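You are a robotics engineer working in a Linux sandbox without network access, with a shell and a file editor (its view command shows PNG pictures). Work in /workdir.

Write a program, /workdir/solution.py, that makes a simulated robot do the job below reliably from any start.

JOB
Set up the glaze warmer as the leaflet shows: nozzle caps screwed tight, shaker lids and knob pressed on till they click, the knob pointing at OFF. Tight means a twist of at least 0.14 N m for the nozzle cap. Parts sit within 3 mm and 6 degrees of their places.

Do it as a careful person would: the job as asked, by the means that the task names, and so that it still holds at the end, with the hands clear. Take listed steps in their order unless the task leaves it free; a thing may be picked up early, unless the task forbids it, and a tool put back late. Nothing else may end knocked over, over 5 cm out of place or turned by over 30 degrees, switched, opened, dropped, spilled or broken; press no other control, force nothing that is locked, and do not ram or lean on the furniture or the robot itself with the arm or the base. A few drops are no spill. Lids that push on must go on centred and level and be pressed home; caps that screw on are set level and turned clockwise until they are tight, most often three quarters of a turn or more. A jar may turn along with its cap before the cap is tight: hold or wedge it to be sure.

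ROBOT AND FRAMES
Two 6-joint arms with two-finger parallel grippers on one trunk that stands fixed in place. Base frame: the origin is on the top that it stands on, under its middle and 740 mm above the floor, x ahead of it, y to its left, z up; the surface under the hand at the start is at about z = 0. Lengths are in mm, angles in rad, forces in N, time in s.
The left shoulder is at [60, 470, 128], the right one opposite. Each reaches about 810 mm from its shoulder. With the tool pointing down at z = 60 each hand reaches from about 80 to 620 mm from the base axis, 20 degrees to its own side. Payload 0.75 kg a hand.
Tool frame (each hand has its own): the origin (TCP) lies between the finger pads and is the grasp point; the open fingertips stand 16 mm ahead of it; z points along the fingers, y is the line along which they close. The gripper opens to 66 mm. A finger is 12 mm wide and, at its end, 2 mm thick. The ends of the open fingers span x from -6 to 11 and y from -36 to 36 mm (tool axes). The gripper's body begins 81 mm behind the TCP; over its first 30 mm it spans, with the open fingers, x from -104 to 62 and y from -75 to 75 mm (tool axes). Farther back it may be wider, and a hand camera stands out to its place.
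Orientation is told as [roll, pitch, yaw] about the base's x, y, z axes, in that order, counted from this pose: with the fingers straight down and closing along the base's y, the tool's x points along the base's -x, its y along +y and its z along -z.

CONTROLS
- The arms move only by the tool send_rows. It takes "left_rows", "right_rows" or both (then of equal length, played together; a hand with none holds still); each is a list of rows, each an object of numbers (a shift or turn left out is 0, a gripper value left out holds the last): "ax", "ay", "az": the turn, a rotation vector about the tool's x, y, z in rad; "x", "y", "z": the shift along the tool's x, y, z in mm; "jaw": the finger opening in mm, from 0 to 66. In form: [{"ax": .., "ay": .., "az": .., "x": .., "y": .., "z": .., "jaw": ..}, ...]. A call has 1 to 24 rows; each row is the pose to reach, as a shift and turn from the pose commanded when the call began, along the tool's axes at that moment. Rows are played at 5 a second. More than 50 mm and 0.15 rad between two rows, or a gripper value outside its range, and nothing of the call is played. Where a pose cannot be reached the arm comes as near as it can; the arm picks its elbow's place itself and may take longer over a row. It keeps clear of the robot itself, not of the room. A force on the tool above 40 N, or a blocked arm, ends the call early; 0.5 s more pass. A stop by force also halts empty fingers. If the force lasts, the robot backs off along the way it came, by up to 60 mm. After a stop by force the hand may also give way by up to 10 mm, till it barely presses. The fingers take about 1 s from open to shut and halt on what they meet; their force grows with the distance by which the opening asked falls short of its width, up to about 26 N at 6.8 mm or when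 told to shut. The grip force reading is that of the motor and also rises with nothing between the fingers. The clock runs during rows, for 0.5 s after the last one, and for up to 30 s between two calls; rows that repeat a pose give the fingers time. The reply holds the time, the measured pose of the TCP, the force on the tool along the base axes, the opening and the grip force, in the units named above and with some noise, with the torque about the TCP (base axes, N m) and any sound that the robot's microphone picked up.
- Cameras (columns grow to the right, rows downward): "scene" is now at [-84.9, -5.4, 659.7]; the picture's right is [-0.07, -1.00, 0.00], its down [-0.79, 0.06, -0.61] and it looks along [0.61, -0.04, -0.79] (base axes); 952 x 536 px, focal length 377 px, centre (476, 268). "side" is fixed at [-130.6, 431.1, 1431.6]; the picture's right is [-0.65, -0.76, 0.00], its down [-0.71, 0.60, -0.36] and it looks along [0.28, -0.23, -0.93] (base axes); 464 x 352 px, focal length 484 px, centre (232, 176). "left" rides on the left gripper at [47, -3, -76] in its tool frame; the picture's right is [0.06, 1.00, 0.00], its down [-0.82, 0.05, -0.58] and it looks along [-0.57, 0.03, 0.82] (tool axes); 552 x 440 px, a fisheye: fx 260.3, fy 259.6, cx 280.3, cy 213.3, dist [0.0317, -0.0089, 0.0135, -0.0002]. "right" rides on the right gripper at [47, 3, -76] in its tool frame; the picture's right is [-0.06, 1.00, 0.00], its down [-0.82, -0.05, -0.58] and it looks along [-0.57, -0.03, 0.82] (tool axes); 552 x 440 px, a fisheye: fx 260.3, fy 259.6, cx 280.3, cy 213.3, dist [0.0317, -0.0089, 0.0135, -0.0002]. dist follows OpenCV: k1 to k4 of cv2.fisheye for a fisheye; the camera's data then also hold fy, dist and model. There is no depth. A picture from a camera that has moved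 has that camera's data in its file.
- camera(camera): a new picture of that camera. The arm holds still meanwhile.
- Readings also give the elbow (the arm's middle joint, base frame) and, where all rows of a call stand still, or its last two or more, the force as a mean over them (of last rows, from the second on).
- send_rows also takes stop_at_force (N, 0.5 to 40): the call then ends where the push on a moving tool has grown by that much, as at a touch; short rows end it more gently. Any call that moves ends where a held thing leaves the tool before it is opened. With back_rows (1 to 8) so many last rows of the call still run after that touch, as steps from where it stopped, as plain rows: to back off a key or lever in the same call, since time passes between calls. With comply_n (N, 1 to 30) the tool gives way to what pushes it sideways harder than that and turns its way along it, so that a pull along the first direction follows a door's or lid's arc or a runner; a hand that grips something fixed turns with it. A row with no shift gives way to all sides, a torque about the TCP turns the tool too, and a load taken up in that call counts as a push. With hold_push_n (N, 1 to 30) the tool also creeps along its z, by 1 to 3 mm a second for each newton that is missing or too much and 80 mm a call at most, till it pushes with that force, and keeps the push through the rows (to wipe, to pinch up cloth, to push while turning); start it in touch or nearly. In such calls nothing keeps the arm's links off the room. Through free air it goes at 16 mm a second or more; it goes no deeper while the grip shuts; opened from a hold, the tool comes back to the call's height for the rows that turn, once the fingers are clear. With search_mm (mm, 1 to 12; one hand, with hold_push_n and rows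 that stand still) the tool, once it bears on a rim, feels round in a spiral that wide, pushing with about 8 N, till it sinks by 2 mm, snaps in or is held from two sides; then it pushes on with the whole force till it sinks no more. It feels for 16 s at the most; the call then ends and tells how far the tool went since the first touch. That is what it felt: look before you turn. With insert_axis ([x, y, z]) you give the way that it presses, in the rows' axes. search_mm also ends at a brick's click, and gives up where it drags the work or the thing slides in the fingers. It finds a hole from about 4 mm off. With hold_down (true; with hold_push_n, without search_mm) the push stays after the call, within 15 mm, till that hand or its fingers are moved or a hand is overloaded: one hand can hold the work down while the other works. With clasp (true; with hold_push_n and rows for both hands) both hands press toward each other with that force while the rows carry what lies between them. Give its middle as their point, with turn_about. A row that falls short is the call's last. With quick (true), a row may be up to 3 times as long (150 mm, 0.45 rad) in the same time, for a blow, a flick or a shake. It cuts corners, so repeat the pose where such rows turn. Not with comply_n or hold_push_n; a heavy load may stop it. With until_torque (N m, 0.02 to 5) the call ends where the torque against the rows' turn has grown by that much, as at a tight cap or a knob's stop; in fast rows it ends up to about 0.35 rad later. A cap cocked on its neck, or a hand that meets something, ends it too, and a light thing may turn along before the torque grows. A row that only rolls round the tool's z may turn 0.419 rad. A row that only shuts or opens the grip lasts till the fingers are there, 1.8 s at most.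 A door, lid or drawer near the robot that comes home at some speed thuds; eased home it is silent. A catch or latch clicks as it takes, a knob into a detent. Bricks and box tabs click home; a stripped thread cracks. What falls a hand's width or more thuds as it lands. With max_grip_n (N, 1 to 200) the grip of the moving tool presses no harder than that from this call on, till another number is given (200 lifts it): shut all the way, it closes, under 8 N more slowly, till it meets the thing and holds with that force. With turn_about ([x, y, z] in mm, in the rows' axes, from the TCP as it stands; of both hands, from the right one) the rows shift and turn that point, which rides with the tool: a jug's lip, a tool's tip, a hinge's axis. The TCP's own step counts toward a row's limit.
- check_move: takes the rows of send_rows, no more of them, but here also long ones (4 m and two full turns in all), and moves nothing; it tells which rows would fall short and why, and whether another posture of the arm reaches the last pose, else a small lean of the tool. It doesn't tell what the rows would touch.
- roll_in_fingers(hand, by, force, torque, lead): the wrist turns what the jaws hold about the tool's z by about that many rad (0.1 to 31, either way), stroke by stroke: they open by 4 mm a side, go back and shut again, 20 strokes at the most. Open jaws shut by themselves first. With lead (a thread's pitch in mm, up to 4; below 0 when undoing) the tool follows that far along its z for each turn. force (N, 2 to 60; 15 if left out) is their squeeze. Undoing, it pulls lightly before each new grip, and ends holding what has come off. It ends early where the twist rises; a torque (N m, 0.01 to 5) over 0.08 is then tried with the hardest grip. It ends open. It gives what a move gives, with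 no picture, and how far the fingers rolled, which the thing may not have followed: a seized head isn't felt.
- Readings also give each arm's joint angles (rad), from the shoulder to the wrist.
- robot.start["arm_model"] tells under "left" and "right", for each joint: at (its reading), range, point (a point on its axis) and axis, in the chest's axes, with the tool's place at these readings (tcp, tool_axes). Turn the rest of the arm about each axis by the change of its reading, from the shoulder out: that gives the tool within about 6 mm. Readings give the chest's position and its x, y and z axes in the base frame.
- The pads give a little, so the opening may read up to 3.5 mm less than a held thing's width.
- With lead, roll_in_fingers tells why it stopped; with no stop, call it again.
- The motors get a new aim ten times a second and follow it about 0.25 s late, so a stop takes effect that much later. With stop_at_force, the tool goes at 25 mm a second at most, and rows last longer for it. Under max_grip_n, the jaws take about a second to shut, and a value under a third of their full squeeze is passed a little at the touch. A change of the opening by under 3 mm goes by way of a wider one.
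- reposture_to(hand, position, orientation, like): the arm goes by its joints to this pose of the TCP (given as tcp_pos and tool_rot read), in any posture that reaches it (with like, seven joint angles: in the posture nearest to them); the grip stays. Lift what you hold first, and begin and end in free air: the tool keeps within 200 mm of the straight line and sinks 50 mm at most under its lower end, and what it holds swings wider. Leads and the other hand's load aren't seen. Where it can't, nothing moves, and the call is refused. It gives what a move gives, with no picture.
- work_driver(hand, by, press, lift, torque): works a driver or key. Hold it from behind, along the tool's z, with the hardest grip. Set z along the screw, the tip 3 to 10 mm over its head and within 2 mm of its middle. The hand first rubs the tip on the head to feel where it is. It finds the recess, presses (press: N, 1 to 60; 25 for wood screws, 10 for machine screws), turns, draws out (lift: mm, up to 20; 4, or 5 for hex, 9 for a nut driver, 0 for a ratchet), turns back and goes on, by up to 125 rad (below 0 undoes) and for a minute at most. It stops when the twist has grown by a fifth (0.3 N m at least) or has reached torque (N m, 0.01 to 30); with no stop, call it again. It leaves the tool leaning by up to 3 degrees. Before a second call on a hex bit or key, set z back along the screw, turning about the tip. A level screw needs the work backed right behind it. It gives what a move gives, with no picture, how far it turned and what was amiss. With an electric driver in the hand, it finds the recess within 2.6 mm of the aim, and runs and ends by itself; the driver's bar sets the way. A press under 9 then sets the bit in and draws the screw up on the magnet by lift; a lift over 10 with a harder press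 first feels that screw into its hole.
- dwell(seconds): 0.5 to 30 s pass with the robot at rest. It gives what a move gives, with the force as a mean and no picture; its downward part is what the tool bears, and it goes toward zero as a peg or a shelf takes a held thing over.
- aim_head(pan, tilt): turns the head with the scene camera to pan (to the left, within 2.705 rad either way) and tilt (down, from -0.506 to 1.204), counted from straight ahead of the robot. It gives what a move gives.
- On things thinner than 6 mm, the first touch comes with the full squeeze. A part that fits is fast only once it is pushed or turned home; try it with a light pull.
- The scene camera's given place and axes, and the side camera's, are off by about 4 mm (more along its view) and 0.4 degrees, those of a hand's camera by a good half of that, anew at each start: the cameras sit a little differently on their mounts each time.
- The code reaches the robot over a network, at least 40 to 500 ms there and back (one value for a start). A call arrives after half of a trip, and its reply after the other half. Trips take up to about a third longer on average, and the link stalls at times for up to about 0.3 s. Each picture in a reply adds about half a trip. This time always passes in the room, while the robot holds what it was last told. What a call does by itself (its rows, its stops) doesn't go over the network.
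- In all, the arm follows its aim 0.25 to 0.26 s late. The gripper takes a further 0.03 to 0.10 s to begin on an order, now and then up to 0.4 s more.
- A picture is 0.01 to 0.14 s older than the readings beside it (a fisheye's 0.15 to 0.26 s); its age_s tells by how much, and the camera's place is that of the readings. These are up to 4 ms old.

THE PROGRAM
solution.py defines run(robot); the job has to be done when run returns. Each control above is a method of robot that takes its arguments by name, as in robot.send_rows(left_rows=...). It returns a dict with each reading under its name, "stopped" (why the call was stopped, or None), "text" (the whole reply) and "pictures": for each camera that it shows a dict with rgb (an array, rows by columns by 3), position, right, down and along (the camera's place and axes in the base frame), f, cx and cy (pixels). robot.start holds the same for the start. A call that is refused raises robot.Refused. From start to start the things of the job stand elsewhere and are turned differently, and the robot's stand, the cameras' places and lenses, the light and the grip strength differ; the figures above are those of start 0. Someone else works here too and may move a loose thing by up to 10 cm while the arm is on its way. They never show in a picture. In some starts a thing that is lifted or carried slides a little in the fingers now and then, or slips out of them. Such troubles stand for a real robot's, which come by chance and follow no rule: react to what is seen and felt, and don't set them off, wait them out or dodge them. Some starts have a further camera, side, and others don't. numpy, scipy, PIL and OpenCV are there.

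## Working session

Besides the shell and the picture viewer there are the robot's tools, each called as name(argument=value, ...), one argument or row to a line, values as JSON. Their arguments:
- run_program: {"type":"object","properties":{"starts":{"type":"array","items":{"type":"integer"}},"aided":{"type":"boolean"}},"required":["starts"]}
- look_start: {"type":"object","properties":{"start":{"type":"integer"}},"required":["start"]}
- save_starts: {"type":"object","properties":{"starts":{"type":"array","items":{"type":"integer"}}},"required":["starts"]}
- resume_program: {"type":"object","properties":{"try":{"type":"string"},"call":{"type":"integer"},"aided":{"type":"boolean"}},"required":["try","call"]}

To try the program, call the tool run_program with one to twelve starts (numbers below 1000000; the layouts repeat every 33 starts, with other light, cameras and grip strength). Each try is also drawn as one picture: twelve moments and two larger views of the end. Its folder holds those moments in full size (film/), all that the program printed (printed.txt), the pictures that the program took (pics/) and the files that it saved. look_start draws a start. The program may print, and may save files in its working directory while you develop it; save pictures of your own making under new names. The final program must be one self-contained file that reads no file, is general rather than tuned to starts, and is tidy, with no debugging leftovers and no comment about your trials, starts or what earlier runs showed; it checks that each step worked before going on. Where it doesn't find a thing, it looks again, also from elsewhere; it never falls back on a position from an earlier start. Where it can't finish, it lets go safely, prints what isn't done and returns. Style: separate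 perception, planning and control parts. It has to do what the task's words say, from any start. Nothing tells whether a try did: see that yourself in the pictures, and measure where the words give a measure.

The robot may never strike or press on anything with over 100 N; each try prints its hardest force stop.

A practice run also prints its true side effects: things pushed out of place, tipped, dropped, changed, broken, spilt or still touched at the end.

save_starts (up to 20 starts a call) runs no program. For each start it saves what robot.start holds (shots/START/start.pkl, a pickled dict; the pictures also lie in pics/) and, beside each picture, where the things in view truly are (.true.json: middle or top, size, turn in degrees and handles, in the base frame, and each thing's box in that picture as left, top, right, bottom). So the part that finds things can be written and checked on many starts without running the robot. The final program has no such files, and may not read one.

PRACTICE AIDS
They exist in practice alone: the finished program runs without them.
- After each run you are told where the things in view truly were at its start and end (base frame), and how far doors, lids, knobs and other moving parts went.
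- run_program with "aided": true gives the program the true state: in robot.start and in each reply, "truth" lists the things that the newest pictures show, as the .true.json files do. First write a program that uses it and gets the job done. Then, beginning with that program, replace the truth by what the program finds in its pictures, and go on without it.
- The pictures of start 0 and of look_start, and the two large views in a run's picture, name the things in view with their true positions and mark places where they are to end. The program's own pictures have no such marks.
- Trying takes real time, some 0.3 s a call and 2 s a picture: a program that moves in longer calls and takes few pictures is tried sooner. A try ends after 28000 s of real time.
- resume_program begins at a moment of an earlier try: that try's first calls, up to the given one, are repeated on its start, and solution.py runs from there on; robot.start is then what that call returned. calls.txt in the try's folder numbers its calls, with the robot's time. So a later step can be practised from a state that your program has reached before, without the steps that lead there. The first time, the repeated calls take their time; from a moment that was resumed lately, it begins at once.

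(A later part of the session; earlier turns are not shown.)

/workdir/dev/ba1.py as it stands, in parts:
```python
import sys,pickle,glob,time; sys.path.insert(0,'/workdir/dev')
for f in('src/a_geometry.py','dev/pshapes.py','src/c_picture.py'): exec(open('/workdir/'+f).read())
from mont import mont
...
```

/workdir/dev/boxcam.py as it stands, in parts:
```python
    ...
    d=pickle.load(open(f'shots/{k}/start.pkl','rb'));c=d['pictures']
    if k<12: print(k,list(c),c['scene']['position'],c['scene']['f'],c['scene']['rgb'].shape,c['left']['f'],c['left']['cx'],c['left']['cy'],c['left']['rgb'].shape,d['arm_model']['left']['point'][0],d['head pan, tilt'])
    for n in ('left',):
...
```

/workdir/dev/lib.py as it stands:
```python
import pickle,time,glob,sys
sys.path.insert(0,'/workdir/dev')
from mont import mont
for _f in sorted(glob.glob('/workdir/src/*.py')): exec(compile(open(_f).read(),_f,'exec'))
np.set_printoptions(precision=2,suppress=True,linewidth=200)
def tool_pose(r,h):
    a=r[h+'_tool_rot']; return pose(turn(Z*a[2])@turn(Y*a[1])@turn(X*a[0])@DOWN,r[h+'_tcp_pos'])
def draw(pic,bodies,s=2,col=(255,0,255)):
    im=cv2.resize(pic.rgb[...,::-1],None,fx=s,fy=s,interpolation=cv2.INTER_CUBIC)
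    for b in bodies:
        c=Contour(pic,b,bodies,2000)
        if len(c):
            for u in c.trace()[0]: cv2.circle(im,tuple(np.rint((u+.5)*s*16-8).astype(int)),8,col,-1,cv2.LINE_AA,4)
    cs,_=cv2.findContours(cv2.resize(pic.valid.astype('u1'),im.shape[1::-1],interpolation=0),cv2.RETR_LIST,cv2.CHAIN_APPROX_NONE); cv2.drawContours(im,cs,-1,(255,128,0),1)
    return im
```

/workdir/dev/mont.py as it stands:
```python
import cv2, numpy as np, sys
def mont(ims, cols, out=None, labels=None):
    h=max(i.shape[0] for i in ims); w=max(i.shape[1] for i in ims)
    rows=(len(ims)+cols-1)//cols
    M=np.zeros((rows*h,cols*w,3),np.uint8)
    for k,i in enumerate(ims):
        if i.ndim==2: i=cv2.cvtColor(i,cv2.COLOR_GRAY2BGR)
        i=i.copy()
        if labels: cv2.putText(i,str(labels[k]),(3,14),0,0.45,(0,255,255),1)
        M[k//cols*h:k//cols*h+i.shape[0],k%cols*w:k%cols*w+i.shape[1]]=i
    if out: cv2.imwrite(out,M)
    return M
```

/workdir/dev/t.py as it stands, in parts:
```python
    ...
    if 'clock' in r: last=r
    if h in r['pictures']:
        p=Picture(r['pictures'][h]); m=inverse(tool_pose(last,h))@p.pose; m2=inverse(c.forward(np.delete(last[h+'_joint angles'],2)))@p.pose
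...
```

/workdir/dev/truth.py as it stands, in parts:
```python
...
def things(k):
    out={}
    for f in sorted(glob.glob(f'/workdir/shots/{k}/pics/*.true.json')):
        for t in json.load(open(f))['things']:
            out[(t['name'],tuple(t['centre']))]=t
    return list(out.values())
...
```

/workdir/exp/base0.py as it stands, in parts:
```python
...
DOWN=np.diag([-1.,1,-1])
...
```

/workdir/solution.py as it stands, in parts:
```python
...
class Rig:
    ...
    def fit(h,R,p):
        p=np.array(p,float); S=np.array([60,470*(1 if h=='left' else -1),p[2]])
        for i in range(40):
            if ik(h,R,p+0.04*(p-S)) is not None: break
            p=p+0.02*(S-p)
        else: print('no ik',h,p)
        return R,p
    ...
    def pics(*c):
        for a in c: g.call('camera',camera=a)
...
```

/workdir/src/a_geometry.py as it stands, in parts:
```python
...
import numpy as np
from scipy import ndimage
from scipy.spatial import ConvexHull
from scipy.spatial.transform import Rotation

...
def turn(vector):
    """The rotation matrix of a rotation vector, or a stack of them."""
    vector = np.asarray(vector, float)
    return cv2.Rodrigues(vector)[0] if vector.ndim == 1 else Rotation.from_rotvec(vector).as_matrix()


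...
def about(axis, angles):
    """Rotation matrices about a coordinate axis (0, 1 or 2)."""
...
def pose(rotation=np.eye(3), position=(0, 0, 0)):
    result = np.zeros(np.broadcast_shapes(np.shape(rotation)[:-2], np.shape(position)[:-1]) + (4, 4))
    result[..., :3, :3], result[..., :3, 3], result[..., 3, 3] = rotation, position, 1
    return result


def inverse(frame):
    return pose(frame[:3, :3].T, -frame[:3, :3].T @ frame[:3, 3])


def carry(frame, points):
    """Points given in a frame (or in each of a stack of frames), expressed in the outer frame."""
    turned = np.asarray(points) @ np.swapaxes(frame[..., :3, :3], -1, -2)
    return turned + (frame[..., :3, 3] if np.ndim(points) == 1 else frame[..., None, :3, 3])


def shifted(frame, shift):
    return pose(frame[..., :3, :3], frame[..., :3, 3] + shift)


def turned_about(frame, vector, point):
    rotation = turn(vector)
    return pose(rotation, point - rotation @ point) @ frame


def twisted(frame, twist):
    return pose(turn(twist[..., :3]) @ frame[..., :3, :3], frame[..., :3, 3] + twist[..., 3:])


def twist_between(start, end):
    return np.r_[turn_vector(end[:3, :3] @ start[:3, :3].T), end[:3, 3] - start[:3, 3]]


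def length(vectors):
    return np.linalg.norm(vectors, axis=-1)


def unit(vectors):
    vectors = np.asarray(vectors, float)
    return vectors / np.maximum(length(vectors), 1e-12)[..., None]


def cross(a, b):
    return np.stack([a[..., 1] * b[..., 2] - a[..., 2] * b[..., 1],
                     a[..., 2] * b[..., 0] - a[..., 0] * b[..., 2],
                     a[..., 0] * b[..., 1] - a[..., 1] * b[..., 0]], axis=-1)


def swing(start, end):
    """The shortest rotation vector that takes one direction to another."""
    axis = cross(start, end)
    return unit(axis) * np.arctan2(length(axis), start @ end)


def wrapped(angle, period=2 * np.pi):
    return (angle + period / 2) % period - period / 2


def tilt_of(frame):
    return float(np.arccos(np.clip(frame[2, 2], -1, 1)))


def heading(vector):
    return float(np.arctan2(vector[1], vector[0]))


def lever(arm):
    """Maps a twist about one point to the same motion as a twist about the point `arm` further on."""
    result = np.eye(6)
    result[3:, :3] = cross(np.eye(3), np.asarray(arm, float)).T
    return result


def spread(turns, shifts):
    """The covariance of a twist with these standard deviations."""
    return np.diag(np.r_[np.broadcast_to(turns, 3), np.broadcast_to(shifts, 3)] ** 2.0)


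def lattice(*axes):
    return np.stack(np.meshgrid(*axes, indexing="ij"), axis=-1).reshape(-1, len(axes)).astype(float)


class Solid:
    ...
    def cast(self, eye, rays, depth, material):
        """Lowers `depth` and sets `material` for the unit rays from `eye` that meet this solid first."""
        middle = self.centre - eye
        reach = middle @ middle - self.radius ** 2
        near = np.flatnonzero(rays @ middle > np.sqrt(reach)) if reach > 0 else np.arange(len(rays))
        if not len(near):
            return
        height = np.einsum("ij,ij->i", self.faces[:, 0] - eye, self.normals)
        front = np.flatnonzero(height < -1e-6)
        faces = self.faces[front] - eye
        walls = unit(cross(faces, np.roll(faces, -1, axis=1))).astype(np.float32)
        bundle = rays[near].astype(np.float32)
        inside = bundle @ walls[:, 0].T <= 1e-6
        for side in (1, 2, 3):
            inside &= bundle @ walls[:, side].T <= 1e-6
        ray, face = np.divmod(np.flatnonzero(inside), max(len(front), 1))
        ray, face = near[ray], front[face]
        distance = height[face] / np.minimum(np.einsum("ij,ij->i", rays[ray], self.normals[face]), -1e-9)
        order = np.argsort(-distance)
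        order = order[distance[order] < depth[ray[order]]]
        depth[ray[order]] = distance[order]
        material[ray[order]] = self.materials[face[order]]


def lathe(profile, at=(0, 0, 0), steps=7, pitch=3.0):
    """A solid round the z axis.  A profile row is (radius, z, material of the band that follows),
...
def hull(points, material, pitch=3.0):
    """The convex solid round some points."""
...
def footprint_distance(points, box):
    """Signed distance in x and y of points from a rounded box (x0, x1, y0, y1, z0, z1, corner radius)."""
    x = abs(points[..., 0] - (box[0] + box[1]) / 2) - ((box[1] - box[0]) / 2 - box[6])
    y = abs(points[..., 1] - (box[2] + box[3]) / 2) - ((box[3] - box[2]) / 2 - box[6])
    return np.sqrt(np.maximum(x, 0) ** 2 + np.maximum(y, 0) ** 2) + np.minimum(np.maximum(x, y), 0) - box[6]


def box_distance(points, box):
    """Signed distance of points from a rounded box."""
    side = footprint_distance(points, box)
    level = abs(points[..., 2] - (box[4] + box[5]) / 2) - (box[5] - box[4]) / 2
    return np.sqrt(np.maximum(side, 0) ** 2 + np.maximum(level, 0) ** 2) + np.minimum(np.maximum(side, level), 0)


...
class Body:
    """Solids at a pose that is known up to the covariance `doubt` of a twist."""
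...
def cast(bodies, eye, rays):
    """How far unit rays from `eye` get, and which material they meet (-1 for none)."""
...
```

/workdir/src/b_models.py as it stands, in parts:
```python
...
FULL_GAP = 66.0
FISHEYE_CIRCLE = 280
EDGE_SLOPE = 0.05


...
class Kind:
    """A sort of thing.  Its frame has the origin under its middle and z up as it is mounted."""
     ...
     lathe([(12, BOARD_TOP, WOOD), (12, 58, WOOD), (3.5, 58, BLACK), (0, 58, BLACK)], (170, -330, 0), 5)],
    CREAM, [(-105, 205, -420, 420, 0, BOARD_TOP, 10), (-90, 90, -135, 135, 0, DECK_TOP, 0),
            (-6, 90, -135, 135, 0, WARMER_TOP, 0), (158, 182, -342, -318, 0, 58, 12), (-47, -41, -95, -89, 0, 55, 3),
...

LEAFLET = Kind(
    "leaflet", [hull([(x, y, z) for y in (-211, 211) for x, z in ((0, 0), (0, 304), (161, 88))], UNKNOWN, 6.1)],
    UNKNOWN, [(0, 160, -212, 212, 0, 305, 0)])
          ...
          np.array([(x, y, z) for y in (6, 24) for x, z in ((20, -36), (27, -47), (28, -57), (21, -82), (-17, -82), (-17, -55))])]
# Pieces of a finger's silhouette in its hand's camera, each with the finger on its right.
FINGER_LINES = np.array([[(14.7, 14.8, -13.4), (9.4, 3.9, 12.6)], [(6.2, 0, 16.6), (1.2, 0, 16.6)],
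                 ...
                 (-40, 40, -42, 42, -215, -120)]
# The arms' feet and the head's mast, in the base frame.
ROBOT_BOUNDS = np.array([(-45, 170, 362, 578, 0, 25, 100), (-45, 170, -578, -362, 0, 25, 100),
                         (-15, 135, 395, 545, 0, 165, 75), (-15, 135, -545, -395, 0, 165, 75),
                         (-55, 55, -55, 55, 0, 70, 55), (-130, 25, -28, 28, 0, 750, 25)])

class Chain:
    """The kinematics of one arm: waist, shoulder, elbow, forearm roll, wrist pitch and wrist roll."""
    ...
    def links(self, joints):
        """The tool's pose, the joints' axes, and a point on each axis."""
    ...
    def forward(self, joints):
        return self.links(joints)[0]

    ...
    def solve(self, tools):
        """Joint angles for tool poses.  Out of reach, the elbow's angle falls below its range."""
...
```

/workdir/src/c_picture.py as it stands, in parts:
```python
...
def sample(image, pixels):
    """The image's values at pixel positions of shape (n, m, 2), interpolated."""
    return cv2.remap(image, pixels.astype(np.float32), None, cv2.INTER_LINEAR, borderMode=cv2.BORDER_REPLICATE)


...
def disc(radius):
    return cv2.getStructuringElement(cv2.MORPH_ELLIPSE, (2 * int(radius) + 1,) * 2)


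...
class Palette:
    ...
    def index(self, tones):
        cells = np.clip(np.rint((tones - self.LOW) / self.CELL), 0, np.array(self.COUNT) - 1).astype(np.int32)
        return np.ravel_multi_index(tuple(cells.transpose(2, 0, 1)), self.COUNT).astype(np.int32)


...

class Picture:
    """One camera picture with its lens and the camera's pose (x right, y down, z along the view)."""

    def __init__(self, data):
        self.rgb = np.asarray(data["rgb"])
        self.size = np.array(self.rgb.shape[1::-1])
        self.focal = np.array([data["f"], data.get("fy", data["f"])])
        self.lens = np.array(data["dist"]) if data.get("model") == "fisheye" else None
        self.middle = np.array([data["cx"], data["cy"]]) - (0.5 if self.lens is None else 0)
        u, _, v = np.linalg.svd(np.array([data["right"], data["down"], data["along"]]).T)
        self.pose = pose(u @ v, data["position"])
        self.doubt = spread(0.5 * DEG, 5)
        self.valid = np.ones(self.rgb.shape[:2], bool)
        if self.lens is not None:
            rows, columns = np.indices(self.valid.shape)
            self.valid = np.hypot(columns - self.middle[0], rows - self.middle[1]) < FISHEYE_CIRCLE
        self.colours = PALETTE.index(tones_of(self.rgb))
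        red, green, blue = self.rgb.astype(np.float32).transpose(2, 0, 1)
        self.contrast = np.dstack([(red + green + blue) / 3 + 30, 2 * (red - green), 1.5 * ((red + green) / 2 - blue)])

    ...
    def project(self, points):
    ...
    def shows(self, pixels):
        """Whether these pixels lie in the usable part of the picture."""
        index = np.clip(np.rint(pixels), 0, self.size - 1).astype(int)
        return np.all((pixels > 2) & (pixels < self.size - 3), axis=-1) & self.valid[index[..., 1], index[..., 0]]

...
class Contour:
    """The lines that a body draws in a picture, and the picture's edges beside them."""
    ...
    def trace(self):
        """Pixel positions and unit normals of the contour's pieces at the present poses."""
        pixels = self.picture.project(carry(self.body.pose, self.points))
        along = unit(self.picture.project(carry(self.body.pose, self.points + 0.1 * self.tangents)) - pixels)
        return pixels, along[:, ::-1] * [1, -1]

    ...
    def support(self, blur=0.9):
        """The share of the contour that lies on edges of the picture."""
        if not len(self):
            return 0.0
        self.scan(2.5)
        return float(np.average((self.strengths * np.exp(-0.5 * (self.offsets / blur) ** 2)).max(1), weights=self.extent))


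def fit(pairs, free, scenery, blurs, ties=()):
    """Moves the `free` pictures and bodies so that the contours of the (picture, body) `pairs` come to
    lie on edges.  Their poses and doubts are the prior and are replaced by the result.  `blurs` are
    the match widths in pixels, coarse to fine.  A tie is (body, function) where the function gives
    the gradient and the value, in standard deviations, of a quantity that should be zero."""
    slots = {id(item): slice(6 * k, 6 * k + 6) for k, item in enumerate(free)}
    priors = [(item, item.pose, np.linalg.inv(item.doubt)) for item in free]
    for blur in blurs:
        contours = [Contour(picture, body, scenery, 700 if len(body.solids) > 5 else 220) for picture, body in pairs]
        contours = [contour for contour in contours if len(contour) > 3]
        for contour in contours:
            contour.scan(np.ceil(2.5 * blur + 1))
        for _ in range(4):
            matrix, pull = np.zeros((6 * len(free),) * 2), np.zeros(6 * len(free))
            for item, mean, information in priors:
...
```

```bash
cd /workdir && cat > src/d_world.py <<'E'


# ======================================================================================
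# Perception: what is known of the hands and of the table
# ======================================================================================

class Drift:
    """How far a tool truly lies from where its motors read it, as a twist that varies smoothly with
    the joint angles: a Gaussian process that learns from the hand's pictures."""
    FRAMES = ((1.2 * DEG, 3), (1.8 * DEG, 4), (1.5 * DEG, 2), (1.2 * DEG, 1.5))
    RIPPLES = ((0.9, 0.8 * DEG, 4.0), (0.15, 0.12 * DEG, 0.6))
    WEIGHTS = np.array([0.7, 1, 1, 1, 1, 0.35])
    MEMORY = 70

    def __init__(self, chain):
        self.chain = chain
        self.joints, self.rows, self.values = np.zeros((0, 6)), np.zeros((0, 6, 6)), np.zeros((0, 6))
        self.pulls, self.steady, self.precision = np.zeros((0, 6)), np.zeros(6 * len(self.FRAMES)), np.zeros((0, 0))

    def _basis(self, joints):
        """Twists that are constant in the base, the turret, the wrist and the tool."""
        tool = self.chain.forward(joints)[..., :3, :3]
        frames = (np.eye(3), about(2, self.chain.sense * joints[..., 0]),
                  tool @ about(2, -self.chain.sense * joints[..., 5]), tool)
        basis = np.zeros(joints.shape + (6 * len(frames),))
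        for k, (frame, (turns, shifts)) in enumerate(zip(frames, self.FRAMES)):
            basis[..., :3, 6 * k:6 * k + 3], basis[..., 3:, 6 * k + 3:6 * k + 6] = turns * frame, shifts * frame
        return basis

    def _ripples(self, first, second):
        square = cdist(first * self.WEIGHTS, second * self.WEIGHTS, "sqeuclidean")
        return [(np.exp(-0.5 * square / width ** 2), spread(turns, shifts)) for width, turns, shifts in self.RIPPLES]

    def _covariance(self, first, second):
        steady = self._basis(first).reshape(-1, len(self.steady)) @ self._basis(second).reshape(-1, len(self.steady)).T
        return steady + sum(np.kron(near, size) for near, size in self._ripples(first, second))

    def _noise(self, joints):
        jacobian = 0.0005 * self.chain.jacobian(joints)
        return jacobian @ jacobian.T + spread(0.02 * DEG, 0.1)

    def at(self, joints):
        flat = joints.reshape(-1, 6)
        ripple = sum(near @ self.pulls @ size for near, size in self._ripples(flat, self.joints))
        return (self._basis(flat) @ self.steady + ripple).reshape(joints.shape)

    def doubt(self, joints):
        link = self._covariance(joints[None], self.joints)
        return self._covariance(joints[None], joints[None]) + self._noise(joints) - link @ self.precision @ link.T

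    def learn(self, joints, before, after):
        """Takes in what a picture added: `before` and `after` are the twist's mean and covariance."""
        scale = np.r_[[DEG] * 3, 1, 1, 1]
        old, new = (np.linalg.inv(doubt / np.outer(scale, scale)) for _, doubt in (before, after))
        gains, axes = np.linalg.eigh(new - old)
        gains = np.sqrt(np.maximum(gains, 1e-4))
        rows = gains[:, None] * axes.T / scale
        value = rows @ before[0] + np.where(gains > 0.02, axes.T @ new @ ((after[0] - before[0]) / scale) / gains, 0)
        keep = np.flatnonzero((length((self.joints - joints) * self.WEIGHTS) > 0.02)
                              | (length(self.rows[:, :, 3:]).sum(1) > 3 * length(rows[:, 3:]).sum()))
        if len(keep) >= self.MEMORY:
            apart = cdist(self.joints[keep], self.joints[keep]) + 9 * np.tri(len(keep))
            keep = np.delete(keep, apart[:-8].min(1).argmin())
        self.joints, self.rows, self.values = (np.r_[known[keep], [fresh]] for known, fresh in
                                               ((self.joints, joints), (self.rows, rows), (self.values, value)))
        rows = block_diag(*self.rows)
        prior = self._covariance(self.joints, self.joints) + block_diag(*map(self._noise, self.joints))
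        gain = np.linalg.solve(rows @ prior @ rows.T + np.eye(len(rows)), rows).T
        self.precision, self.pulls = gain @ rows, (gain @ self.values.ravel()).reshape(-1, 6)
        self.steady = np.einsum("nij,ni->j", self._basis(self.joints), self.pulls)


def box_points(box, pitch):
    """Points on the surface of a box (x0, x1, y0, y1, z0, z1)."""
    ends = np.reshape(box[:6], (3, 2))
    points = lattice(*(np.linspace(a, b, int(np.ceil((b - a) / pitch)) + 1) for a, b in ends))
    return points[((points == ends[:, 0]) | (points == ends[:, 1])).any(1)]


class Hand:
    """An arm as it is read and as it truly stands, and what it holds."""
    LINK_RADII = np.repeat([42, 38, 44], [8, 8, 3])

    def __init__(self, name, start):
        self.name = name
        self.chain = Chain(np.add(start["chest position"], start["arm_model"][name]["point"][1]))
        self.drift = Drift(self.chain)
        self.load, self.hold = None, np.eye(4)
        self.read(start)
        self.mount = self.told_mount = inverse(self.chain.forward(self.joints)) @ camera_pose(start["pictures"][name])

    def read(self, reply):
        roll, pitch, yaw = reply[f"{self.name}_tool_rot"]
        self.joints = np.delete(reply[f"{self.name}_joint angles"], 2)
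        self.gap = reply[f"{self.name}_finger_gap"]
        self.agree_with(pose(about(2, yaw) @ about(1, pitch) @ about(0, roll) @ DOWN, reply[f"{self.name}_tcp_pos"]))

    def agree_with(self, reading):
        """Sharpens the coarse joint angles by a reading of the tool's pose."""
        weights = np.repeat([1 / 0.0004, 1 / 0.12], 3)
        rows = self.chain.jacobian(self.joints) * weights[:, None]
        miss = twist_between(self.chain.forward(self.joints), reading) * weights
        self.joints = self.joints + np.linalg.solve(rows.T @ rows + np.eye(6) / 0.001 ** 2, rows.T @ miss)

    def tool_at(self, joints):
        return twisted(self.chain.forward(joints), self.drift.at(joints))

    @property
    def tool(self):
        return self.tool_at(self.joints)

    def joints_for(self, tools, rounds=3):
        """The joint readings at which the tool truly has these poses."""
        joints = self.chain.solve(tools)
        for _ in range(rounds):
            joints = self.chain.solve(twisted(tools, -self.drift.at(np.maximum(joints, self.chain.LOW))))
        return joints

    def link_balls(self, joints):
        """Middles of the balls, of LINK_RADII, that enclose the arm up to the gripper's motor."""
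        tool, _, places = self.chain.links(joints)
        shoulder, elbow, wrist = (places[..., k, None, :] for k in (1, 2, 3))
        shares = np.linspace(1 / 8, 1, 8)[:, None]
        return np.concatenate([shoulder + shares * (elbow - shoulder), elbow + shares * (wrist - elbow),
                               wrist + shares[:3] * 120 * tool[..., None, :3, 2]], axis=-2)


class Thing(Body):
    """One of the things on the table.  It is `known` once it has been seen, until it is missed."""

    def __init__(self, kind, place=None):
        super().__init__(kind.solids, np.eye(4) if place is None else place)
        self.kind, self.known, self.seated = kind, place is not None, False

    @property
    def centre(self):
        return carry(self.pose, self.kind.centre)


class World:
    """The warmer, the things round it and the two hands."""

    def __init__(self, start):
        self.hands = [Hand(name, start) for name in ("left", "right")]
        self.warmer, self.leaflet = Thing(WARMER), Thing(LEAFLET)
        self.parts = [Thing(kind) for kind in (*BOTTLES, *SHAKERS, PLATE, INSERT, KNOB, THERMOMETER, *[CAP, LID] * 3)]
        self.robot = Body([lathe([(radius, 0, UNKNOWN), (radius, top, UNKNOWN), (0, top, UNKNOWN)], (x, y, 0), 3, 500)
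                           for x, y, radius, top in ROBOT_POSTS], np.eye(4))

    def other(self, hand):
        return self.hands[1 - self.hands.index(hand)]

    def standing(self):
        """The parts whose place is known and that no hand holds."""
        return [part for part in self.parts if part.known and all(part is not hand.load for hand in self.hands)]

    def scenery(self):
        return [thing for thing in (self.warmer, self.leaflet) if thing.known] + self.standing() + [self.robot]

    def ground(self, points):
        """The height of whatever would bear a thing at these points."""
        height = np.zeros(points.shape[:-1])
        if self.warmer.known:
            local = carry(inverse(self.warmer.pose), points)
            for box in WARMER.bounds[:GROUND_BOXES]:
                height[footprint_distance(local, box) < 0] = box[5]
        return height

    def lowered(self, kind, poses):
        """The poses, moved up or down till the thing touches the ground."""
        points = carry(poses, kind.outside)
        return shifted(poses, (self.ground(points) - points[..., 2]).max(-1)[..., None] * Z)

    def nearest_rest(self, kind, place):
        """The pose nearest to this one in which the thing lies flat."""
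        up = place[2, :3]
        spins = about(2, [-heading(-up)]) if kind.folds == ROUND else kind.spins[:, :3, :3]
        ups = np.array([(rest @ spin)[2] for rest in kind.rests for spin in spins])
        level = turned_about(place, swing(place[:3, :3] @ ups[(ups @ up).argmax()], Z), carry(place, kind.centre))
        return self.lowered(kind, level)
E
cat > src/e_search.py <<'E'


# ======================================================================================
# Perception: finding things in pictures
# ======================================================================================

RANDOM = np.random.default_rng(1)


def edge_directions(picture, blur):
    """Per pixel, how clearly an edge runs there, as a vector at twice the angle of its normal."""
    image = cv2.GaussianBlur(picture.contrast, (0, 0), 0.7)
    across, down = (cv2.Sobel(image, -1, *order) / (8 * image[..., :1]) for order in ((1, 0), (0, 1)))
    a, b, c = ((first * second).sum(2) for first, second in ((across, across), (across, down), (down, down)))
    strength = picture.valid / (a + c + (0.7 * EDGE_SLOPE) ** 2)
    return cv2.GaussianBlur(np.dstack([(a - c) * strength, 2 * b * strength]), (0, 0), blur)


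def align_roughly(picture, bodies, scenery):
    """Moves a camera, within its doubt, to where the bodies' contours run along edges."""
    contours = [Contour(picture, body, scenery, 250 if body.kind is WARMER else 40) for body in bodies]
    contours = [contour for contour in contours if len(contour)]
    if not contours:
        return
    points = np.vstack([carry(contour.body.pose, contour.points) for contour in contours]) - picture.eye
    across, down = np.vstack([contour.normals for contour in contours]).T
    weights = np.concatenate([contour.extent for contour in contours])
    wanted = np.c_[across ** 2 - down ** 2, 2 * across * down] * weights[:, None] / (weights.sum() + 100)
    directions, root = edge_directions(picture, 2.5), np.linalg.cholesky(picture.doubt)
    draws = 1.3 * RANDOM.normal(size=(1500, 6))
    for width in (0.35, 0.2, 0.1, 0):
        twists = draws @ root.T
        moved = (points - twists[:, None, 3:]) @ turn(twists[:, :3]) + picture.eye
        scores = (sample(directions, picture.project(moved)) * wanted).sum((1, 2)) - 0.0007 * (draws ** 2).sum(1)
        draws = np.repeat(draws[np.argsort(-scores)[:20]], 20, axis=0) + width * RANDOM.normal(size=(400, 6))
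    picture.pose = twisted(picture.pose, root @ draws[0])


class Evidence:
    """What a picture shows beyond the bodies that are accounted for."""

    def __init__(self, picture, bodies, elsewhere=UNKNOWN):
        self.picture = picture
        columns, rows = (np.arange(0.5, size, 2) for size in picture.size)
        self.rays = picture.rays(lattice(rows, columns)[:, ::-1])
        self.depth = np.full((len(rows), len(columns)), np.inf)
        self.materials = np.full(self.depth.shape, elsewhere)
        self.account_for(bodies)

    def account_for(self, bodies):
        depth, materials = (image.reshape(self.depth.shape) for image in cast(bodies, self.picture.eye, self.rays))
        nearer = depth < self.depth
        self.depth[nearer], self.materials[nearer] = depth[nearer], materials[nearer]
        self.expected = np.full(self.picture.valid.shape, -9, np.float32)
        for material in np.unique(self.materials):
            zone = cv2.resize(cv2.dilate(np.uint8(self.materials == material), disc(1)), tuple(self.picture.size)) > 0
            self.expected[zone] = np.maximum(self.expected[zone], PALETTE.log[self.picture.colours[zone], material])

    def odds(self, material):
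        """Per pixel, the log odds that it shows this material instead of what is expected."""
        return np.clip(PALETTE.log[self.picture.colours, material] - self.expected, -3, 3) * self.picture.valid

    def weigh(self, kind, poses, count):
        """For each pose, the summed log odds of the thing's visible skin, and the weight of that skin."""
        picture = self.picture
        total, weight = np.zeros((2, len(poses)))
        middles = picture.project(carry(poses, kind.centre))
        near = np.flatnonzero(np.all((middles > -30) & (middles < picture.size + 30), axis=1))
        eyes = np.einsum("nij,ni->nj", poses[near, :3, :3], picture.eye - poses[near, :3, 3])
        facing = eyes @ kind.normals[:count].T - np.einsum("ij,ij->i", kind.skin[:count], kind.normals[:count])
        which, spot = np.nonzero(facing > 0)
        points = carry(poses[near], kind.skin[:count])[which, spot]
        distance = length(points - picture.eye)
        pixels = np.rint(picture.project(points)).astype(int)
        column, row = np.clip(pixels, 0, picture.size - 1).T
        seen = (column == pixels[:, 0]) & (row == pixels[:, 1]) & picture.valid[row, column] \
            & (distance < self.depth[row // 2, column // 2] + 4)
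        shares = seen * facing[which, spot] / distance ** 2 * picture.focal[0] * kind.area / count
        odds = np.clip(PALETTE.log[picture.colours[row, column], kind.materials[spot]] - self.expected[row, column], -3, 3)
        total[near], weight[near] = (np.bincount(which, values, len(near)) for values in (shares * odds, shares))
        return total, weight


@dataclass(eq=False)
class Sighting:
    """A thing as it may lie: how much of the pictures it explains, how well its colours suit on
    average, and the share of its contours that lie on edges."""
    thing: Thing
    score: float
    suits: float
    support: float

    @property
    def merit(self):
        return self.score * self.support ** 3

    @property
    def credible(self):
        return self.support > 0.4 and self.suits > 0 and self.support + 0.1 * self.suits > 0.62


class Search:
    """Finds things in a set of pictures by trying poses and comparing colours, then edges."""

    def __init__(self, world, views):
        self.world, self.views = world, views

    def _scores(self, kind, poses, count):
        return sum(view.weigh(kind, poses, count)[0] for view in self.views)

    def _likely_places(self, kind, count):
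        """Places on the table behind which the pictures show the kind's colour, unaccounted for."""
        places, weights = [], []
        for view in self.views:
            heat = cv2.blur(view.odds(kind.colour), (5, 5))[::2, ::2].ravel() - 0.2
            hot = np.flatnonzero((heat > 0) & (view.rays[:, 2] < -0.25))
            eye, rays = view.picture.eye, view.rays[hot]
            behind = np.clip(eye[2] + np.minimum(view.depth.ravel()[hot], 5e3) * rays[:, 2], 0, WARMER_TOP)
            level = np.where(RANDOM.random(len(hot)) < 0.5, behind, BOARD_TOP / 2) \
                + kind.centre[2] * RANDOM.uniform(0.4, 1.2, len(hot))
            reach = (level - eye[2]) / rays[:, 2]
            places.append(eye + reach[:, None] * rays)
            weights.append(heat[hot] ** 2 * reach / view.picture.focal[0] * (reach > 0))
        places, weights = np.vstack(places), np.concatenate(weights)
        if not weights.sum() > 0:
            return np.zeros((0, 3))
        cells = np.unique(places[:, :2] // (2 * kind.radius) @ [1, 1000], return_inverse=True)[1]
        weights = weights / np.sqrt(np.bincount(cells, weights)[cells] + 1)
        return places[RANDOM.choice(len(places), count, p=weights / weights.sum())]

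    def _scattered(self, kind, places):
        rests = np.array(kind.rests)[RANDOM.integers(len(kind.rests), size=len(places))]
        rotations = about(2, RANDOM.uniform(-np.pi, np.pi, len(places))) @ rests
        return self.world.lowered(kind, pose(rotations, places - rotations @ kind.centre))

    def _jittered(self, kind, poses, width):
        turns = RANDOM.normal(size=(len(poses), 3)) * width * min(0.6, 25 / kind.radius)
        turns[RANDOM.random(len(poses)) < 0.6, :2] = 0
        rotations = turn(turns) @ poses[:, :3, :3]
        middles = carry(poses, kind.centre) + RANDOM.normal(size=turns.shape) * width * (3 + 0.08 * kind.radius)
        return self.world.lowered(kind, pose(rotations, middles - rotations @ kind.centre))

    def _climb(self, kind, poses):
        for width in (1, 0.6, 0.35, 0.2, 0):
            best = poses[np.argsort(-self._scores(kind, poses, 300 if width < 0.5 else 150))[:8]]
            poses = np.r_[best, self._jittered(kind, np.repeat(best, 12, axis=0), width)]
        return poses[0]

    def sightings(self, kind, count, near=None, within=np.inf):
        """The likeliest poses of such a thing at up to `count` places."""
        places = self._likely_places(kind, 1200)
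        if near is not None:
            places = np.r_[places[length((places - near)[:, :2]) < within][:600], near + RANDOM.normal(size=(100, 3)) * 8]
        if not len(places):
            return []
        poses = self._scattered(kind, places)
        scores, found = self._scores(kind, poses, 80), []
        least = 0.15 * scores.max()
        while len(found) < count and len(scores) and scores.max() > least:
            apart = length((places - places[scores.argmax()])[:, :2])
            close = np.flatnonzero(apart < 1.2 * kind.radius)
            best = close[np.argsort(-scores[close])[:10]]
            fresh = self._scattered(kind, np.repeat(places[best[:3]], 50, axis=0))
            found.append(self._climb(kind, np.r_[poses[best], self._jittered(kind, fresh, 1)]))
            places, poses, scores = (np.delete(values, close, axis=0) for values in (places, poses, scores))
        scores = self._scores(kind, np.array(found), 300) if found else []
        return [self.examine(kind, place) for place, score in zip(found, scores) if score > 0.25 * max(scores)]

    def examine(self, kind, place):
        """Fits a thing to the edges from about this pose on, both lying flat and propped up."""
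        flat, propped = Thing(kind, self.world.nearest_rest(kind, place)), Thing(kind, place)
        propped.doubt = spread(12 * DEG, 8)
        self._fit(propped, (3, 2, 1.2), [(propped, self._touching)])
        rest = self.world.nearest_rest(kind, propped.pose)
        flat.pose = max(flat.pose, rest, key=lambda choice: self._scores(kind, choice[None], 300)[0])
        flat.doubt = spread([0.1 * DEG, 0.1 * DEG, 12 * DEG], [8, 8, 0.15])
        self._fit(flat, (3, 2, 1.2))
        flat, propped = self.rate(flat), self.rate(propped)
        return propped if propped.support > flat.support + 0.05 else flat

    def _touching(self, thing):
        points = carry(thing.pose, thing.kind.outside)
        gaps = points[:, 2] - self.world.ground(points)
        return np.r_[cross(points[gaps.argmin()] - thing.pose[:3, 3], Z), Z] / 1.5, gaps.min() / 1.5

    def _pictures_of(self, thing):
        points = carry(thing.pose, thing.kind.outside[:32])
        return [view.picture for view in self.views if view.picture.shows(view.picture.project(points)).mean() > 0.25]

    def _fit(self, thing, blurs, ties=()):
        fit([(picture, thing) for picture in self._pictures_of(thing)], [thing], self.world.scenery(), blurs, ties)

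    def rate(self, thing):
        contours = [Contour(picture, thing, self.world.scenery()) for picture in self._pictures_of(thing)]
        lengths = np.array([contour.extent.sum() for contour in contours])
        return self.rescored(Sighting(thing, 0, 0, lengths @ [contour.support() for contour in contours] / (lengths.sum() + 10)))

    def rescored(self, sighting):
        thing = sighting.thing
        score, weight = sum(np.array(view.weigh(thing.kind, thing.pose[None], 600))[:, 0] for view in self.views)
        return Sighting(thing, score, score / (weight + 20), sighting.support)

    def is_free(self, thing):
        """Whether no known thing takes up the same room."""
        return all(min(box_distance(carry(inverse(a.pose) @ b.pose, b.kind.outside), box).min() for box in a.kind.bounds) > -6
                   for other in self.world.standing() if not other.seated for a, b in ((thing, other), (other, thing)))

    def find(self, parts, near=None, within=np.inf):
        """Gives missing parts the poses that explain the pictures best, the clearest first."""
        waiting = [part for part in parts if not part.known]
        kinds = [part.kind for part in waiting]
        rivals = [sighting for kind in dict.fromkeys(kinds)
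                  for sighting in self.sightings(kind, len(waiting) + 2, near, within)]
        while True:
            rivals = [rival for rival in rivals if rival.credible and rival.thing.kind in kinds and self.is_free(rival.thing)]
            if not rivals:
                return
            best = max(rivals, key=lambda rival: rival.merit)
            part = waiting.pop(kinds.index(best.thing.kind))
            kinds.remove(part.kind)
            part.pose, part.known = best.thing.pose, True
            part.doubt = 2 * best.thing.doubt + spread([0, 0, 1 * DEG], [1, 1, 0])
            for view in self.views:
                view.account_for([part])
            rivals = [self.rescored(rival) for rival in rivals if rival is not best]


def find_warmer(world, picture):
    """Finds the warmer with its board, and the leaflet, in a picture of the scene."""
    view = Evidence(picture, [world.robot], TABLE)
    wood = np.flatnonzero((view.odds(WOOD)[::2, ::2].ravel() > 2) & (view.rays[:, 2] < -0.5))
    if len(wood) < 500:
        return False
    middle = np.median(picture.eye - view.rays[wood] * picture.eye[2] / view.rays[wood, 2:], axis=0)
    draws = np.r_[middle[0] - 50, middle[1], 0] + RANDOM.normal(size=(1500, 3)) * [40, 90, 0.15]
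    for width in (1, 0.5, 0.25, 0.12, 0):
        poses = pose(about(2, draws[:, 2]), draws * [1, 1, 0])
        best = np.argsort(-view.weigh(WARMER, poses, 600)[0])[:10]
        draws = np.repeat(draws[best], 20, axis=0) + width * RANDOM.normal(size=(200, 3)) * [12, 12, 0.03]
    warmer, told, told_doubt = world.warmer, picture.pose, picture.doubt
    warmer.pose, warmer.doubt = poses[best[0]], spread([1e-4, 1e-4, 0.015], [10, 10, 0.01])
    arm = lever(picture.eye - warmer.pose[:3, 3])
    picture.doubt = arm @ warmer.doubt @ arm.T
    align_roughly(picture, [warmer], [])
    warmer.pose, picture.pose, picture.doubt = told @ inverse(picture.pose) @ warmer.pose, told, told_doubt
    fit([(picture, warmer)], [picture, warmer], [], (4, 3, 2, 1.4, 1))
    warmer.pose = pose(about(2, heading(warmer.pose[:3, 0])), warmer.pose[:3, 3] * [1, 1, 0])
    warmer.doubt = spread(1e-4, 1e-2)
    warmer.known = Contour(picture, warmer).support() > 0.3
    if warmer.known:
        find_leaflet(world, picture)
    return warmer.known


def find_leaflet(world, picture):
    leaflet, directions = world.leaflet, edge_directions(picture, 2)
    leaflet.pose, leaflet.known = world.warmer.pose @ LEAFLET_POSE, True
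    contour = Contour(picture, leaflet, [world.warmer], 100)
    across, down = contour.normals.T
    poses = twisted(leaflet.pose, RANDOM.normal(size=(4000, 6)) * [0, 0, 0.03, 10, 30, 0])
    scores = sample(directions, picture.project(carry(poses, contour.points))) * np.c_[across ** 2 - down ** 2, 2 * across * down]
    leaflet.pose, leaflet.doubt = poses[scores.sum((1, 2)).argmax()], spread([1e-4, 1e-4, 0.02], [6, 6, 0.01])
    fit([(picture, leaflet)], [leaflet], [world.warmer], (3, 2, 1.2))
E
cat > src/f_eyes.py <<'E'


# ======================================================================================
# Perception: taking pictures and keeping the world up to date
# ======================================================================================

def blot(picture, points, margin):
    """Marks the convex shape round some points as unusable in a picture."""
    if (((points - picture.eye) @ picture.pose[:3, 2]) > 1).all() or picture.lens is not None:
        mask = np.zeros(picture.valid.shape, np.uint8)
        outline = cv2.convexHull(np.clip(picture.project(points), -3000, 3000).astype(np.int32))
        cv2.fillConvexPoly(mask, outline, 1)
        cv2.polylines(mask, [outline], True, 1, 2 * margin + 1)
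        picture.valid &= mask == 0


def blot_arm(picture, hand, own):
    """Marks what an arm hides as unusable; `own` tells that the picture is from its own camera."""
    tool = picture.pose @ inverse(hand.mount) if own else hand.tool
    ahead = own or unit(tool[:3, 3] - picture.eye) @ picture.pose[:3, 2] > 0.2
    for side, piece in itertools.product((-1, 1), FINGER_SOLIDS if ahead else ()):
        points = np.r_[piece.corners, piece.points]
        blot(picture, carry(tool, (points + Y * hand.gap / 2) * [1, side, 1]), 4 if own else 10)
    for box in GRIPPER_BOXES if ahead and not own else ():
        blot(picture, carry(tool, box_points(box, 200)), 10)
    mask = np.zeros(picture.valid.shape, np.uint8)
    mask[GRIPPER_ROW:] = own
    for middle, radius in zip(hand.link_balls(hand.joints)[:12 if own else None], hand.LINK_RADII):
        if unit(middle - picture.eye) @ picture.pose[:3, 2] > 0.3:
            outline = picture.project(middle + radius * unit(box_points((-1, 1) * 3, 1)))
            cv2.fillConvexPoly(mask, cv2.convexHull(np.clip(outline, -3000, 3000).astype(np.int32)), 1)
    picture.valid &= mask == 0


def calibrate_mount(hand, pictures):
    """Finds where a hand's camera truly sits from the dark outlines of the fingers.  `pictures` are
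    pairs of a picture and the gap between the fingers."""
    shares = np.linspace(0, 1, 8)[:, None, None]
    lines = (FINGER_LINES[:, 0] + shares * (FINGER_LINES[:, 1] - FINGER_LINES[:, 0])).reshape(-1, 3)
    along = np.tile(unit(FINGER_LINES[:, 1] - FINGER_LINES[:, 0]), (len(shares), 1))
    deviations = np.repeat([0.22 * DEG, 2.0], 3)

    def traced(error, shift=0.0):
        back = inverse(twisted(hand.told_mount, error * deviations))
        return np.array([[picture.project(carry(picture.pose @ back, (lines + shift * along + Y * gap / 2) * [1, side, 1]))
                          for side in (-1, 1)] for picture, gap in pictures])

    error = np.zeros(6)
    for reach in (18, 10, 5, 3):
        pixels = traced(error)
        outward = unit(traced(error, 0.1) - pixels)[..., ::-1] * [[[1, -1]], [[-1, 1]]]
        steps = np.arange(-reach, reach + 0.1, 0.25)
        grey = np.array([sample(picture.contrast[..., 0].copy(), rows.reshape(-1, len(steps), 2)) - 30 for (picture, _), rows
                         in zip(pictures, pixels[..., None, :] + steps[:, None] * outward[..., None, :])])
        rise = ((grey[..., 14:] - grey[..., 8:-6]) * (grey[..., :-14] < 70)).reshape(pixels.shape[:-1] + (-1,))
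        edges = pixels + steps[11:-3][rise.argmax(-1)][..., None] * outward
        outward *= (rise.max(-1) > 15)[..., None]
        error = least_squares(lambda guess: np.r_[((traced(guess) - edges) * outward).sum(-1).ravel(), 0.7 * guess],
                              error, loss="soft_l1", f_scale=0.7, max_nfev=15).x
    hand.mount = twisted(hand.told_mount, error * deviations)


class Eyes:
    """Takes pictures and keeps the world in step with them."""

    def __init__(self, robot, world):
        self.robot, self.world = robot, world

    def _take(self, camera):
        return Picture(self.robot.camera(camera=camera)["pictures"][camera])

    def _in_view(self, picture, things, share=0.3):
        return [thing for thing in things
                if picture.shows(picture.project(carry(thing.pose, thing.kind.outside))).mean() > share]

    def overview(self):
        """A picture from the head, aligned with the warmer; None if the warmer isn't found."""
        world, picture = self.world, self._take("scene")
        for hand in world.hands:
            blot_arm(picture, hand, own=False)
        if world.warmer.known:
            fit([(picture, world.warmer)], [picture], world.scenery(), (4, 2.5, 1.5, 1))
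        elif not find_warmer(world, picture):
            return None
        return picture

    def look(self, hand, focus=(), calibrate=False):
        """A picture from a hand.  It corrects the hand's pose, its load's, and those of the `focus` things."""
        picture = self._take(hand.name)
        hand.agree_with(picture.pose @ inverse(hand.told_mount))
        if calibrate:
            calibrate_mount(hand, [(picture, hand.gap)])
        picture.pose = hand.tool @ hand.mount
        for arm in self.world.hands:
            blot_arm(picture, arm, own=arm is hand)
        if hand.load:
            self._follow_load(hand, picture)
        self._follow_hand(hand, picture, list(focus))
        return picture

    def _follow_load(self, hand, picture):
        pass

    def _follow_hand(self, hand, picture, focus):
        world, tool, told = self.world, hand.tool, picture.pose
        before = hand.drift.at(hand.joints), 2 * hand.drift.doubt(hand.joints) + spread(0.15 * DEG, 0.7)
        arm = lever(picture.eye - tool[:3, 3])
        picture.doubt = arm @ before[1] @ arm.T
        scenery = world.scenery()
        marks = sorted(self._in_view(picture, world.standing()), key=lambda part: length(part.centre - picture.eye))
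        marks = [part for part in marks if part in focus] + [part for part in marks if part not in focus][:5]
        blur = picture.focal[0] * np.sqrt(np.trace(picture.doubt[:3, :3]) / 3 + np.trace(picture.doubt[3:, 3:]) / 3 / 150 ** 2)
        if blur > 3.5:
            align_roughly(picture, [world.warmer, *marks], scenery)
        fit([(picture, thing) for thing in (world.warmer, *marks)], [picture, *marks], scenery, (3.5, 2, 1.3, 1),
            means={picture: told})
        back = np.linalg.inv(arm)
        after = twist_between(hand.chain.forward(hand.joints), picture.pose @ inverse(hand.mount)), back @ picture.doubt @ back.T
        hand.drift.learn(hand.joints, before, after)

    def search(self, pictures, parts, near=None, within=np.inf):
        """Looks for missing parts in pictures: first those of a colour of their own, then the pale ones."""
        world = self.world
        bodies = world.scenery() + [Body([TABLE_TOP], world.warmer.pose)]
        search = Search(world, [Evidence(picture, bodies) for picture in pictures])
        pale = [part for part in parts if part.kind.colour in (WHITE, STEEL)]
        for group in [[part] for part in parts if part not in pale] + [pale]:
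            search.find(group, near, within)
        return search
E
python3 - <<'E'
import re
def sub(p,a,b):
    p='/workdir/src/'+p+'.py'; s=open(p).read(); assert s.count(a)==1,(p,a,s.count(a)); open(p,'w').write(s.replace(a,b))
open('/workdir/dev/ed.py','w').write('''def sub(p,a,b):
    import glob
    p,=glob.glob('/workdir/src/'+p+'*.py'); s=open(p).read(); assert s.count(a)==1,(p,a,s.count(a)); open(p,'w').write(s.replace(a,b))
def between(p,a,b,new):
    import glob
    p,=glob.glob('/workdir/src/'+p+'*.py'); s=open(p).read(); assert s.count(a)==1,(p,a,s.count(a)); i=s.index(a); j=s.index(b,i+1) if b else len(s); open(p,'w').write(s[:i]+new+s[j:])
''')
sub('a_geometry',"from scipy import ndimage\nfrom scipy.spatial import ConvexHull\n","from scipy.linalg import block_diag\nfrom scipy.optimize import least_squares\nfrom scipy.spatial import ConvexHull\nfrom scipy.spatial.distance import cdist\n")
sub('a_geometry',"    return np.linalg.norm(vectors, axis=-1)",'    return np.sqrt(np.einsum("...i,...i->...", vectors, vectors))')
sub('b_models','''ROBOT_BOUNDS = np.array([(-45, 170, 362, 578, 0, 25, 100), (-45, 170, -578, -362, 0, 25, 100),
                         (-15, 135, 395, 545, 0, 165, 75), (-15, 135, -545, -395, 0, 165, 75),
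                         (-55, 55, -55, 55, 0, 70, 55), (-130, 25, -28, 28, 0, 750, 25)])''','''ROBOT_POSTS = [(60, 470, 110, 22), (60, -470, 110, 22), (60, 470, 75, 160), (60, -470, 75, 160),
               (-80, 470, 95, 75), (-80, -470, 95, 75), (0, 0, 50, 60), (0, 0, 28, 450)]''')
sub('b_models',"# The arms' feet and the head's mast, in the base frame.","# Upright cylinders round the arms' feet and the head's mast: x, y, radius and height.")
sub('b_models',"# Pieces of a finger's","FINGER_SOLIDS = [hull(points, BLACK, 6) for points in FINGER]\n# Pieces of a finger's")
sub('b_models',"FISHEYE_CIRCLE = 280\n","FISHEYE_CIRCLE = 280\nGRIPPER_ROW = 405\n")
sub('b_models',"BOARD_TOP, 10), (-90","BOARD_TOP, 10), (20, 70, 190, 380, 0, 20, 0), (-90")
sub('b_models',"\nLEAFLET = Kind(","GROUND_BOXES = 4\n\nLEAFLET = Kind(")
sub('c_picture','''class Picture:''','''def camera_pose(data):
    u, _, v = np.linalg.svd(np.array([data["right"], data["down"], data["along"]]).T)
    return pose(u @ v, data["position"])


class Picture:''')
sub('c_picture','''        u, _, v = np.linalg.svd(np.array([data["right"], data["down"], data["along"]]).T)
        self.pose = pose(u @ v, data["position"])
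''','''        self.pose = camera_pose(data)
''')
sub('c_picture',"blurs, ties=()):","blurs, ties=(), means=None):")
sub('c_picture',"(item, item.pose, np.linalg","(item, (means or {}).get(item, item.pose), np.linalg")
sub('c_picture',"Their poses and doubts are the prior and are replaced by the result.  `blurs` are\n    the match","Their poses (or `means`) and doubts are the prior and are replaced by the result.\n    `blurs` are the match")
E
cat >> dev/lib.py <<'E'
NAMES={'water insert':INSERT,'well plate':PLATE,'dial thermometer':THERMOMETER,'nozzle cap':CAP,'shaker lid':LID,'heat knob':KNOB,**{k.name.replace(' ',' glaze '):k for k in BOTTLES},**{k.name.replace(' ',' sugar '):k for k in SHAKERS}}
def versus(part,truth):
    c=[t for t in truth if NAMES.get(t['name']) is part.kind]
    if not c: return None
    t=min(c,key=lambda t:length(part.centre-t['centre']))
    yaw=wrapped(heading(part.pose[:3,0])/DEG-t['yaw']+90*(part.kind is KNOB),360/part.kind.folds) if part.kind.folds<9 and t['tilt']<20 else 0
    return np.r_[part.centre-t['centre'],tilt_of(part.pose)/DEG-t['tilt'],yaw],t
E
cat > dev/det.py <<'E'
exec(open('/workdir/dev/lib.py').read())
class Fake:
    def camera(s,camera): return s.r
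for run in sys.argv[1:]:
    log=pickle.load(open(f'runs/004_start{run}/log.pkl','rb')); tr={}
    for n,k,r in log:
        for t in r.get('truth',[]): tr[t['name'],tuple(np.round(np.array(t['centre'])/30))]=t
    tr=list(tr.values()); W=World(log[0][2]); R=Fake(); E=Eyes(R,W); pics=[]; t0=time.time()
    items=[]
    for n,k,r in log[1:12]:
        if n=='camera': items.append((k['camera'],last,r))
        else: last=r
    for i,(c,last,r) in enumerate(items[:1]+items[:0:-1]):
        for h in W.hands: h.read(last)
        R.r=r
        pics.append(E.overview() if c=='scene' else E.look(W.hands[c=='right'],calibrate=i<3))
    t1=time.time(); S=E.search(pics,W.parts)
    print(run,W.warmer.pose[:2,3],'%.2f'%(heading(W.warmer.pose[:3,0])/DEG),np.array([Contour(p,W.warmer,W.scenery()).support() for p in pics]),'t %.1f %.1f'%(t1-t0,time.time()-t1))
    o=''
    for p in W.parts:
        if not p.known: print('   MISSING',p.kind.name); continue
        v=versus(p,tr); p.known=False; bodies=W.scenery()+[Body([TABLE_TOP],W.warmer.pose)]; p.known=True; s=S.rate(p); o+=' %.2f'%s.support
        if v is None or abs(v[0]).max()>2.5: print('   ',p.kind.name,v and v[0],v and v[1]['tilt'],'%.2f'%s.support)
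    print('  ',o)
    mont([draw(p,[W.warmer,W.leaflet]+W.standing(),1)[:440,(200 if p.lens is None else 0):][:,:552] for p in pics],3,f'v/d{run}.png')
E
export OMP_NUM_THREADS=1; python3 dev/det.py 33 & python3 dev/det.py 13; wait
```

```text
13 [274.87  80.59] -0.08 [0.78 0.74 0.51 0.68 0.54 0.78 0.7 ] t 2.4 15.2
   MISSING chocolate bottle
   MISSING pandan bottle
   MISSING water insert
   MISSING heat knob
   MISSING thermometer
   MISSING nozzle cap
   MISSING shaker lid
    0.58 0.79 0.44 0.48 0.62 0.69 0.65 0.69 0.65
33 [276.78  26.08] 0.14 [0.83 0.68 0.61 0.66 0.69 0.77 0.78] t 2.5 16.1
    chocolate bottle [ 2.15 -3.38 -0.63  0.06  0.27] 0 0.56
    strawberry bottle [ 1.36 -3.72 -0.65  0.04  0.71] 0 0.66
    pandan bottle [ 1.14 -4.86 -0.5   0.01 -0.03] 0 0.75
    red shaker [ 1.65 -4.95 -0.24  0.05  0.  ] 90 0.49
    yellow shaker [ 1.9  -4.58 -0.36  0.06  0.  ] 90 0.48
    blue shaker [ 2.49 -3.73 -0.38  0.02  0.  ] 0 0.63
   MISSING well plate
   MISSING heat knob
   MISSING thermometer
    nozzle cap [ 2.35 -4.17 -0.08  0.    0.  ] 0 0.74
    shaker lid [ 2.71 -4.19 -0.14  0.01  0.  ] 0 0.63
    nozzle cap [ 2.57 -4.02 -0.03  0.01  0.  ] 0 0.67
    shaker lid [ 2.83 -3.97 -0.04  0.01  0.  ] 0 0.64
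    nozzle cap [   4.43    4.22    9.06 -116.99    0.  ] 117 0.45
    shaker lid [ 3.11 -4.3  -0.    0.01  0.  ] 0 0.57
    0.56 0.66 0.75 0.49 0.48 0.63 0.58 0.74 0.63 0.67 0.64 0.45 0.57
```

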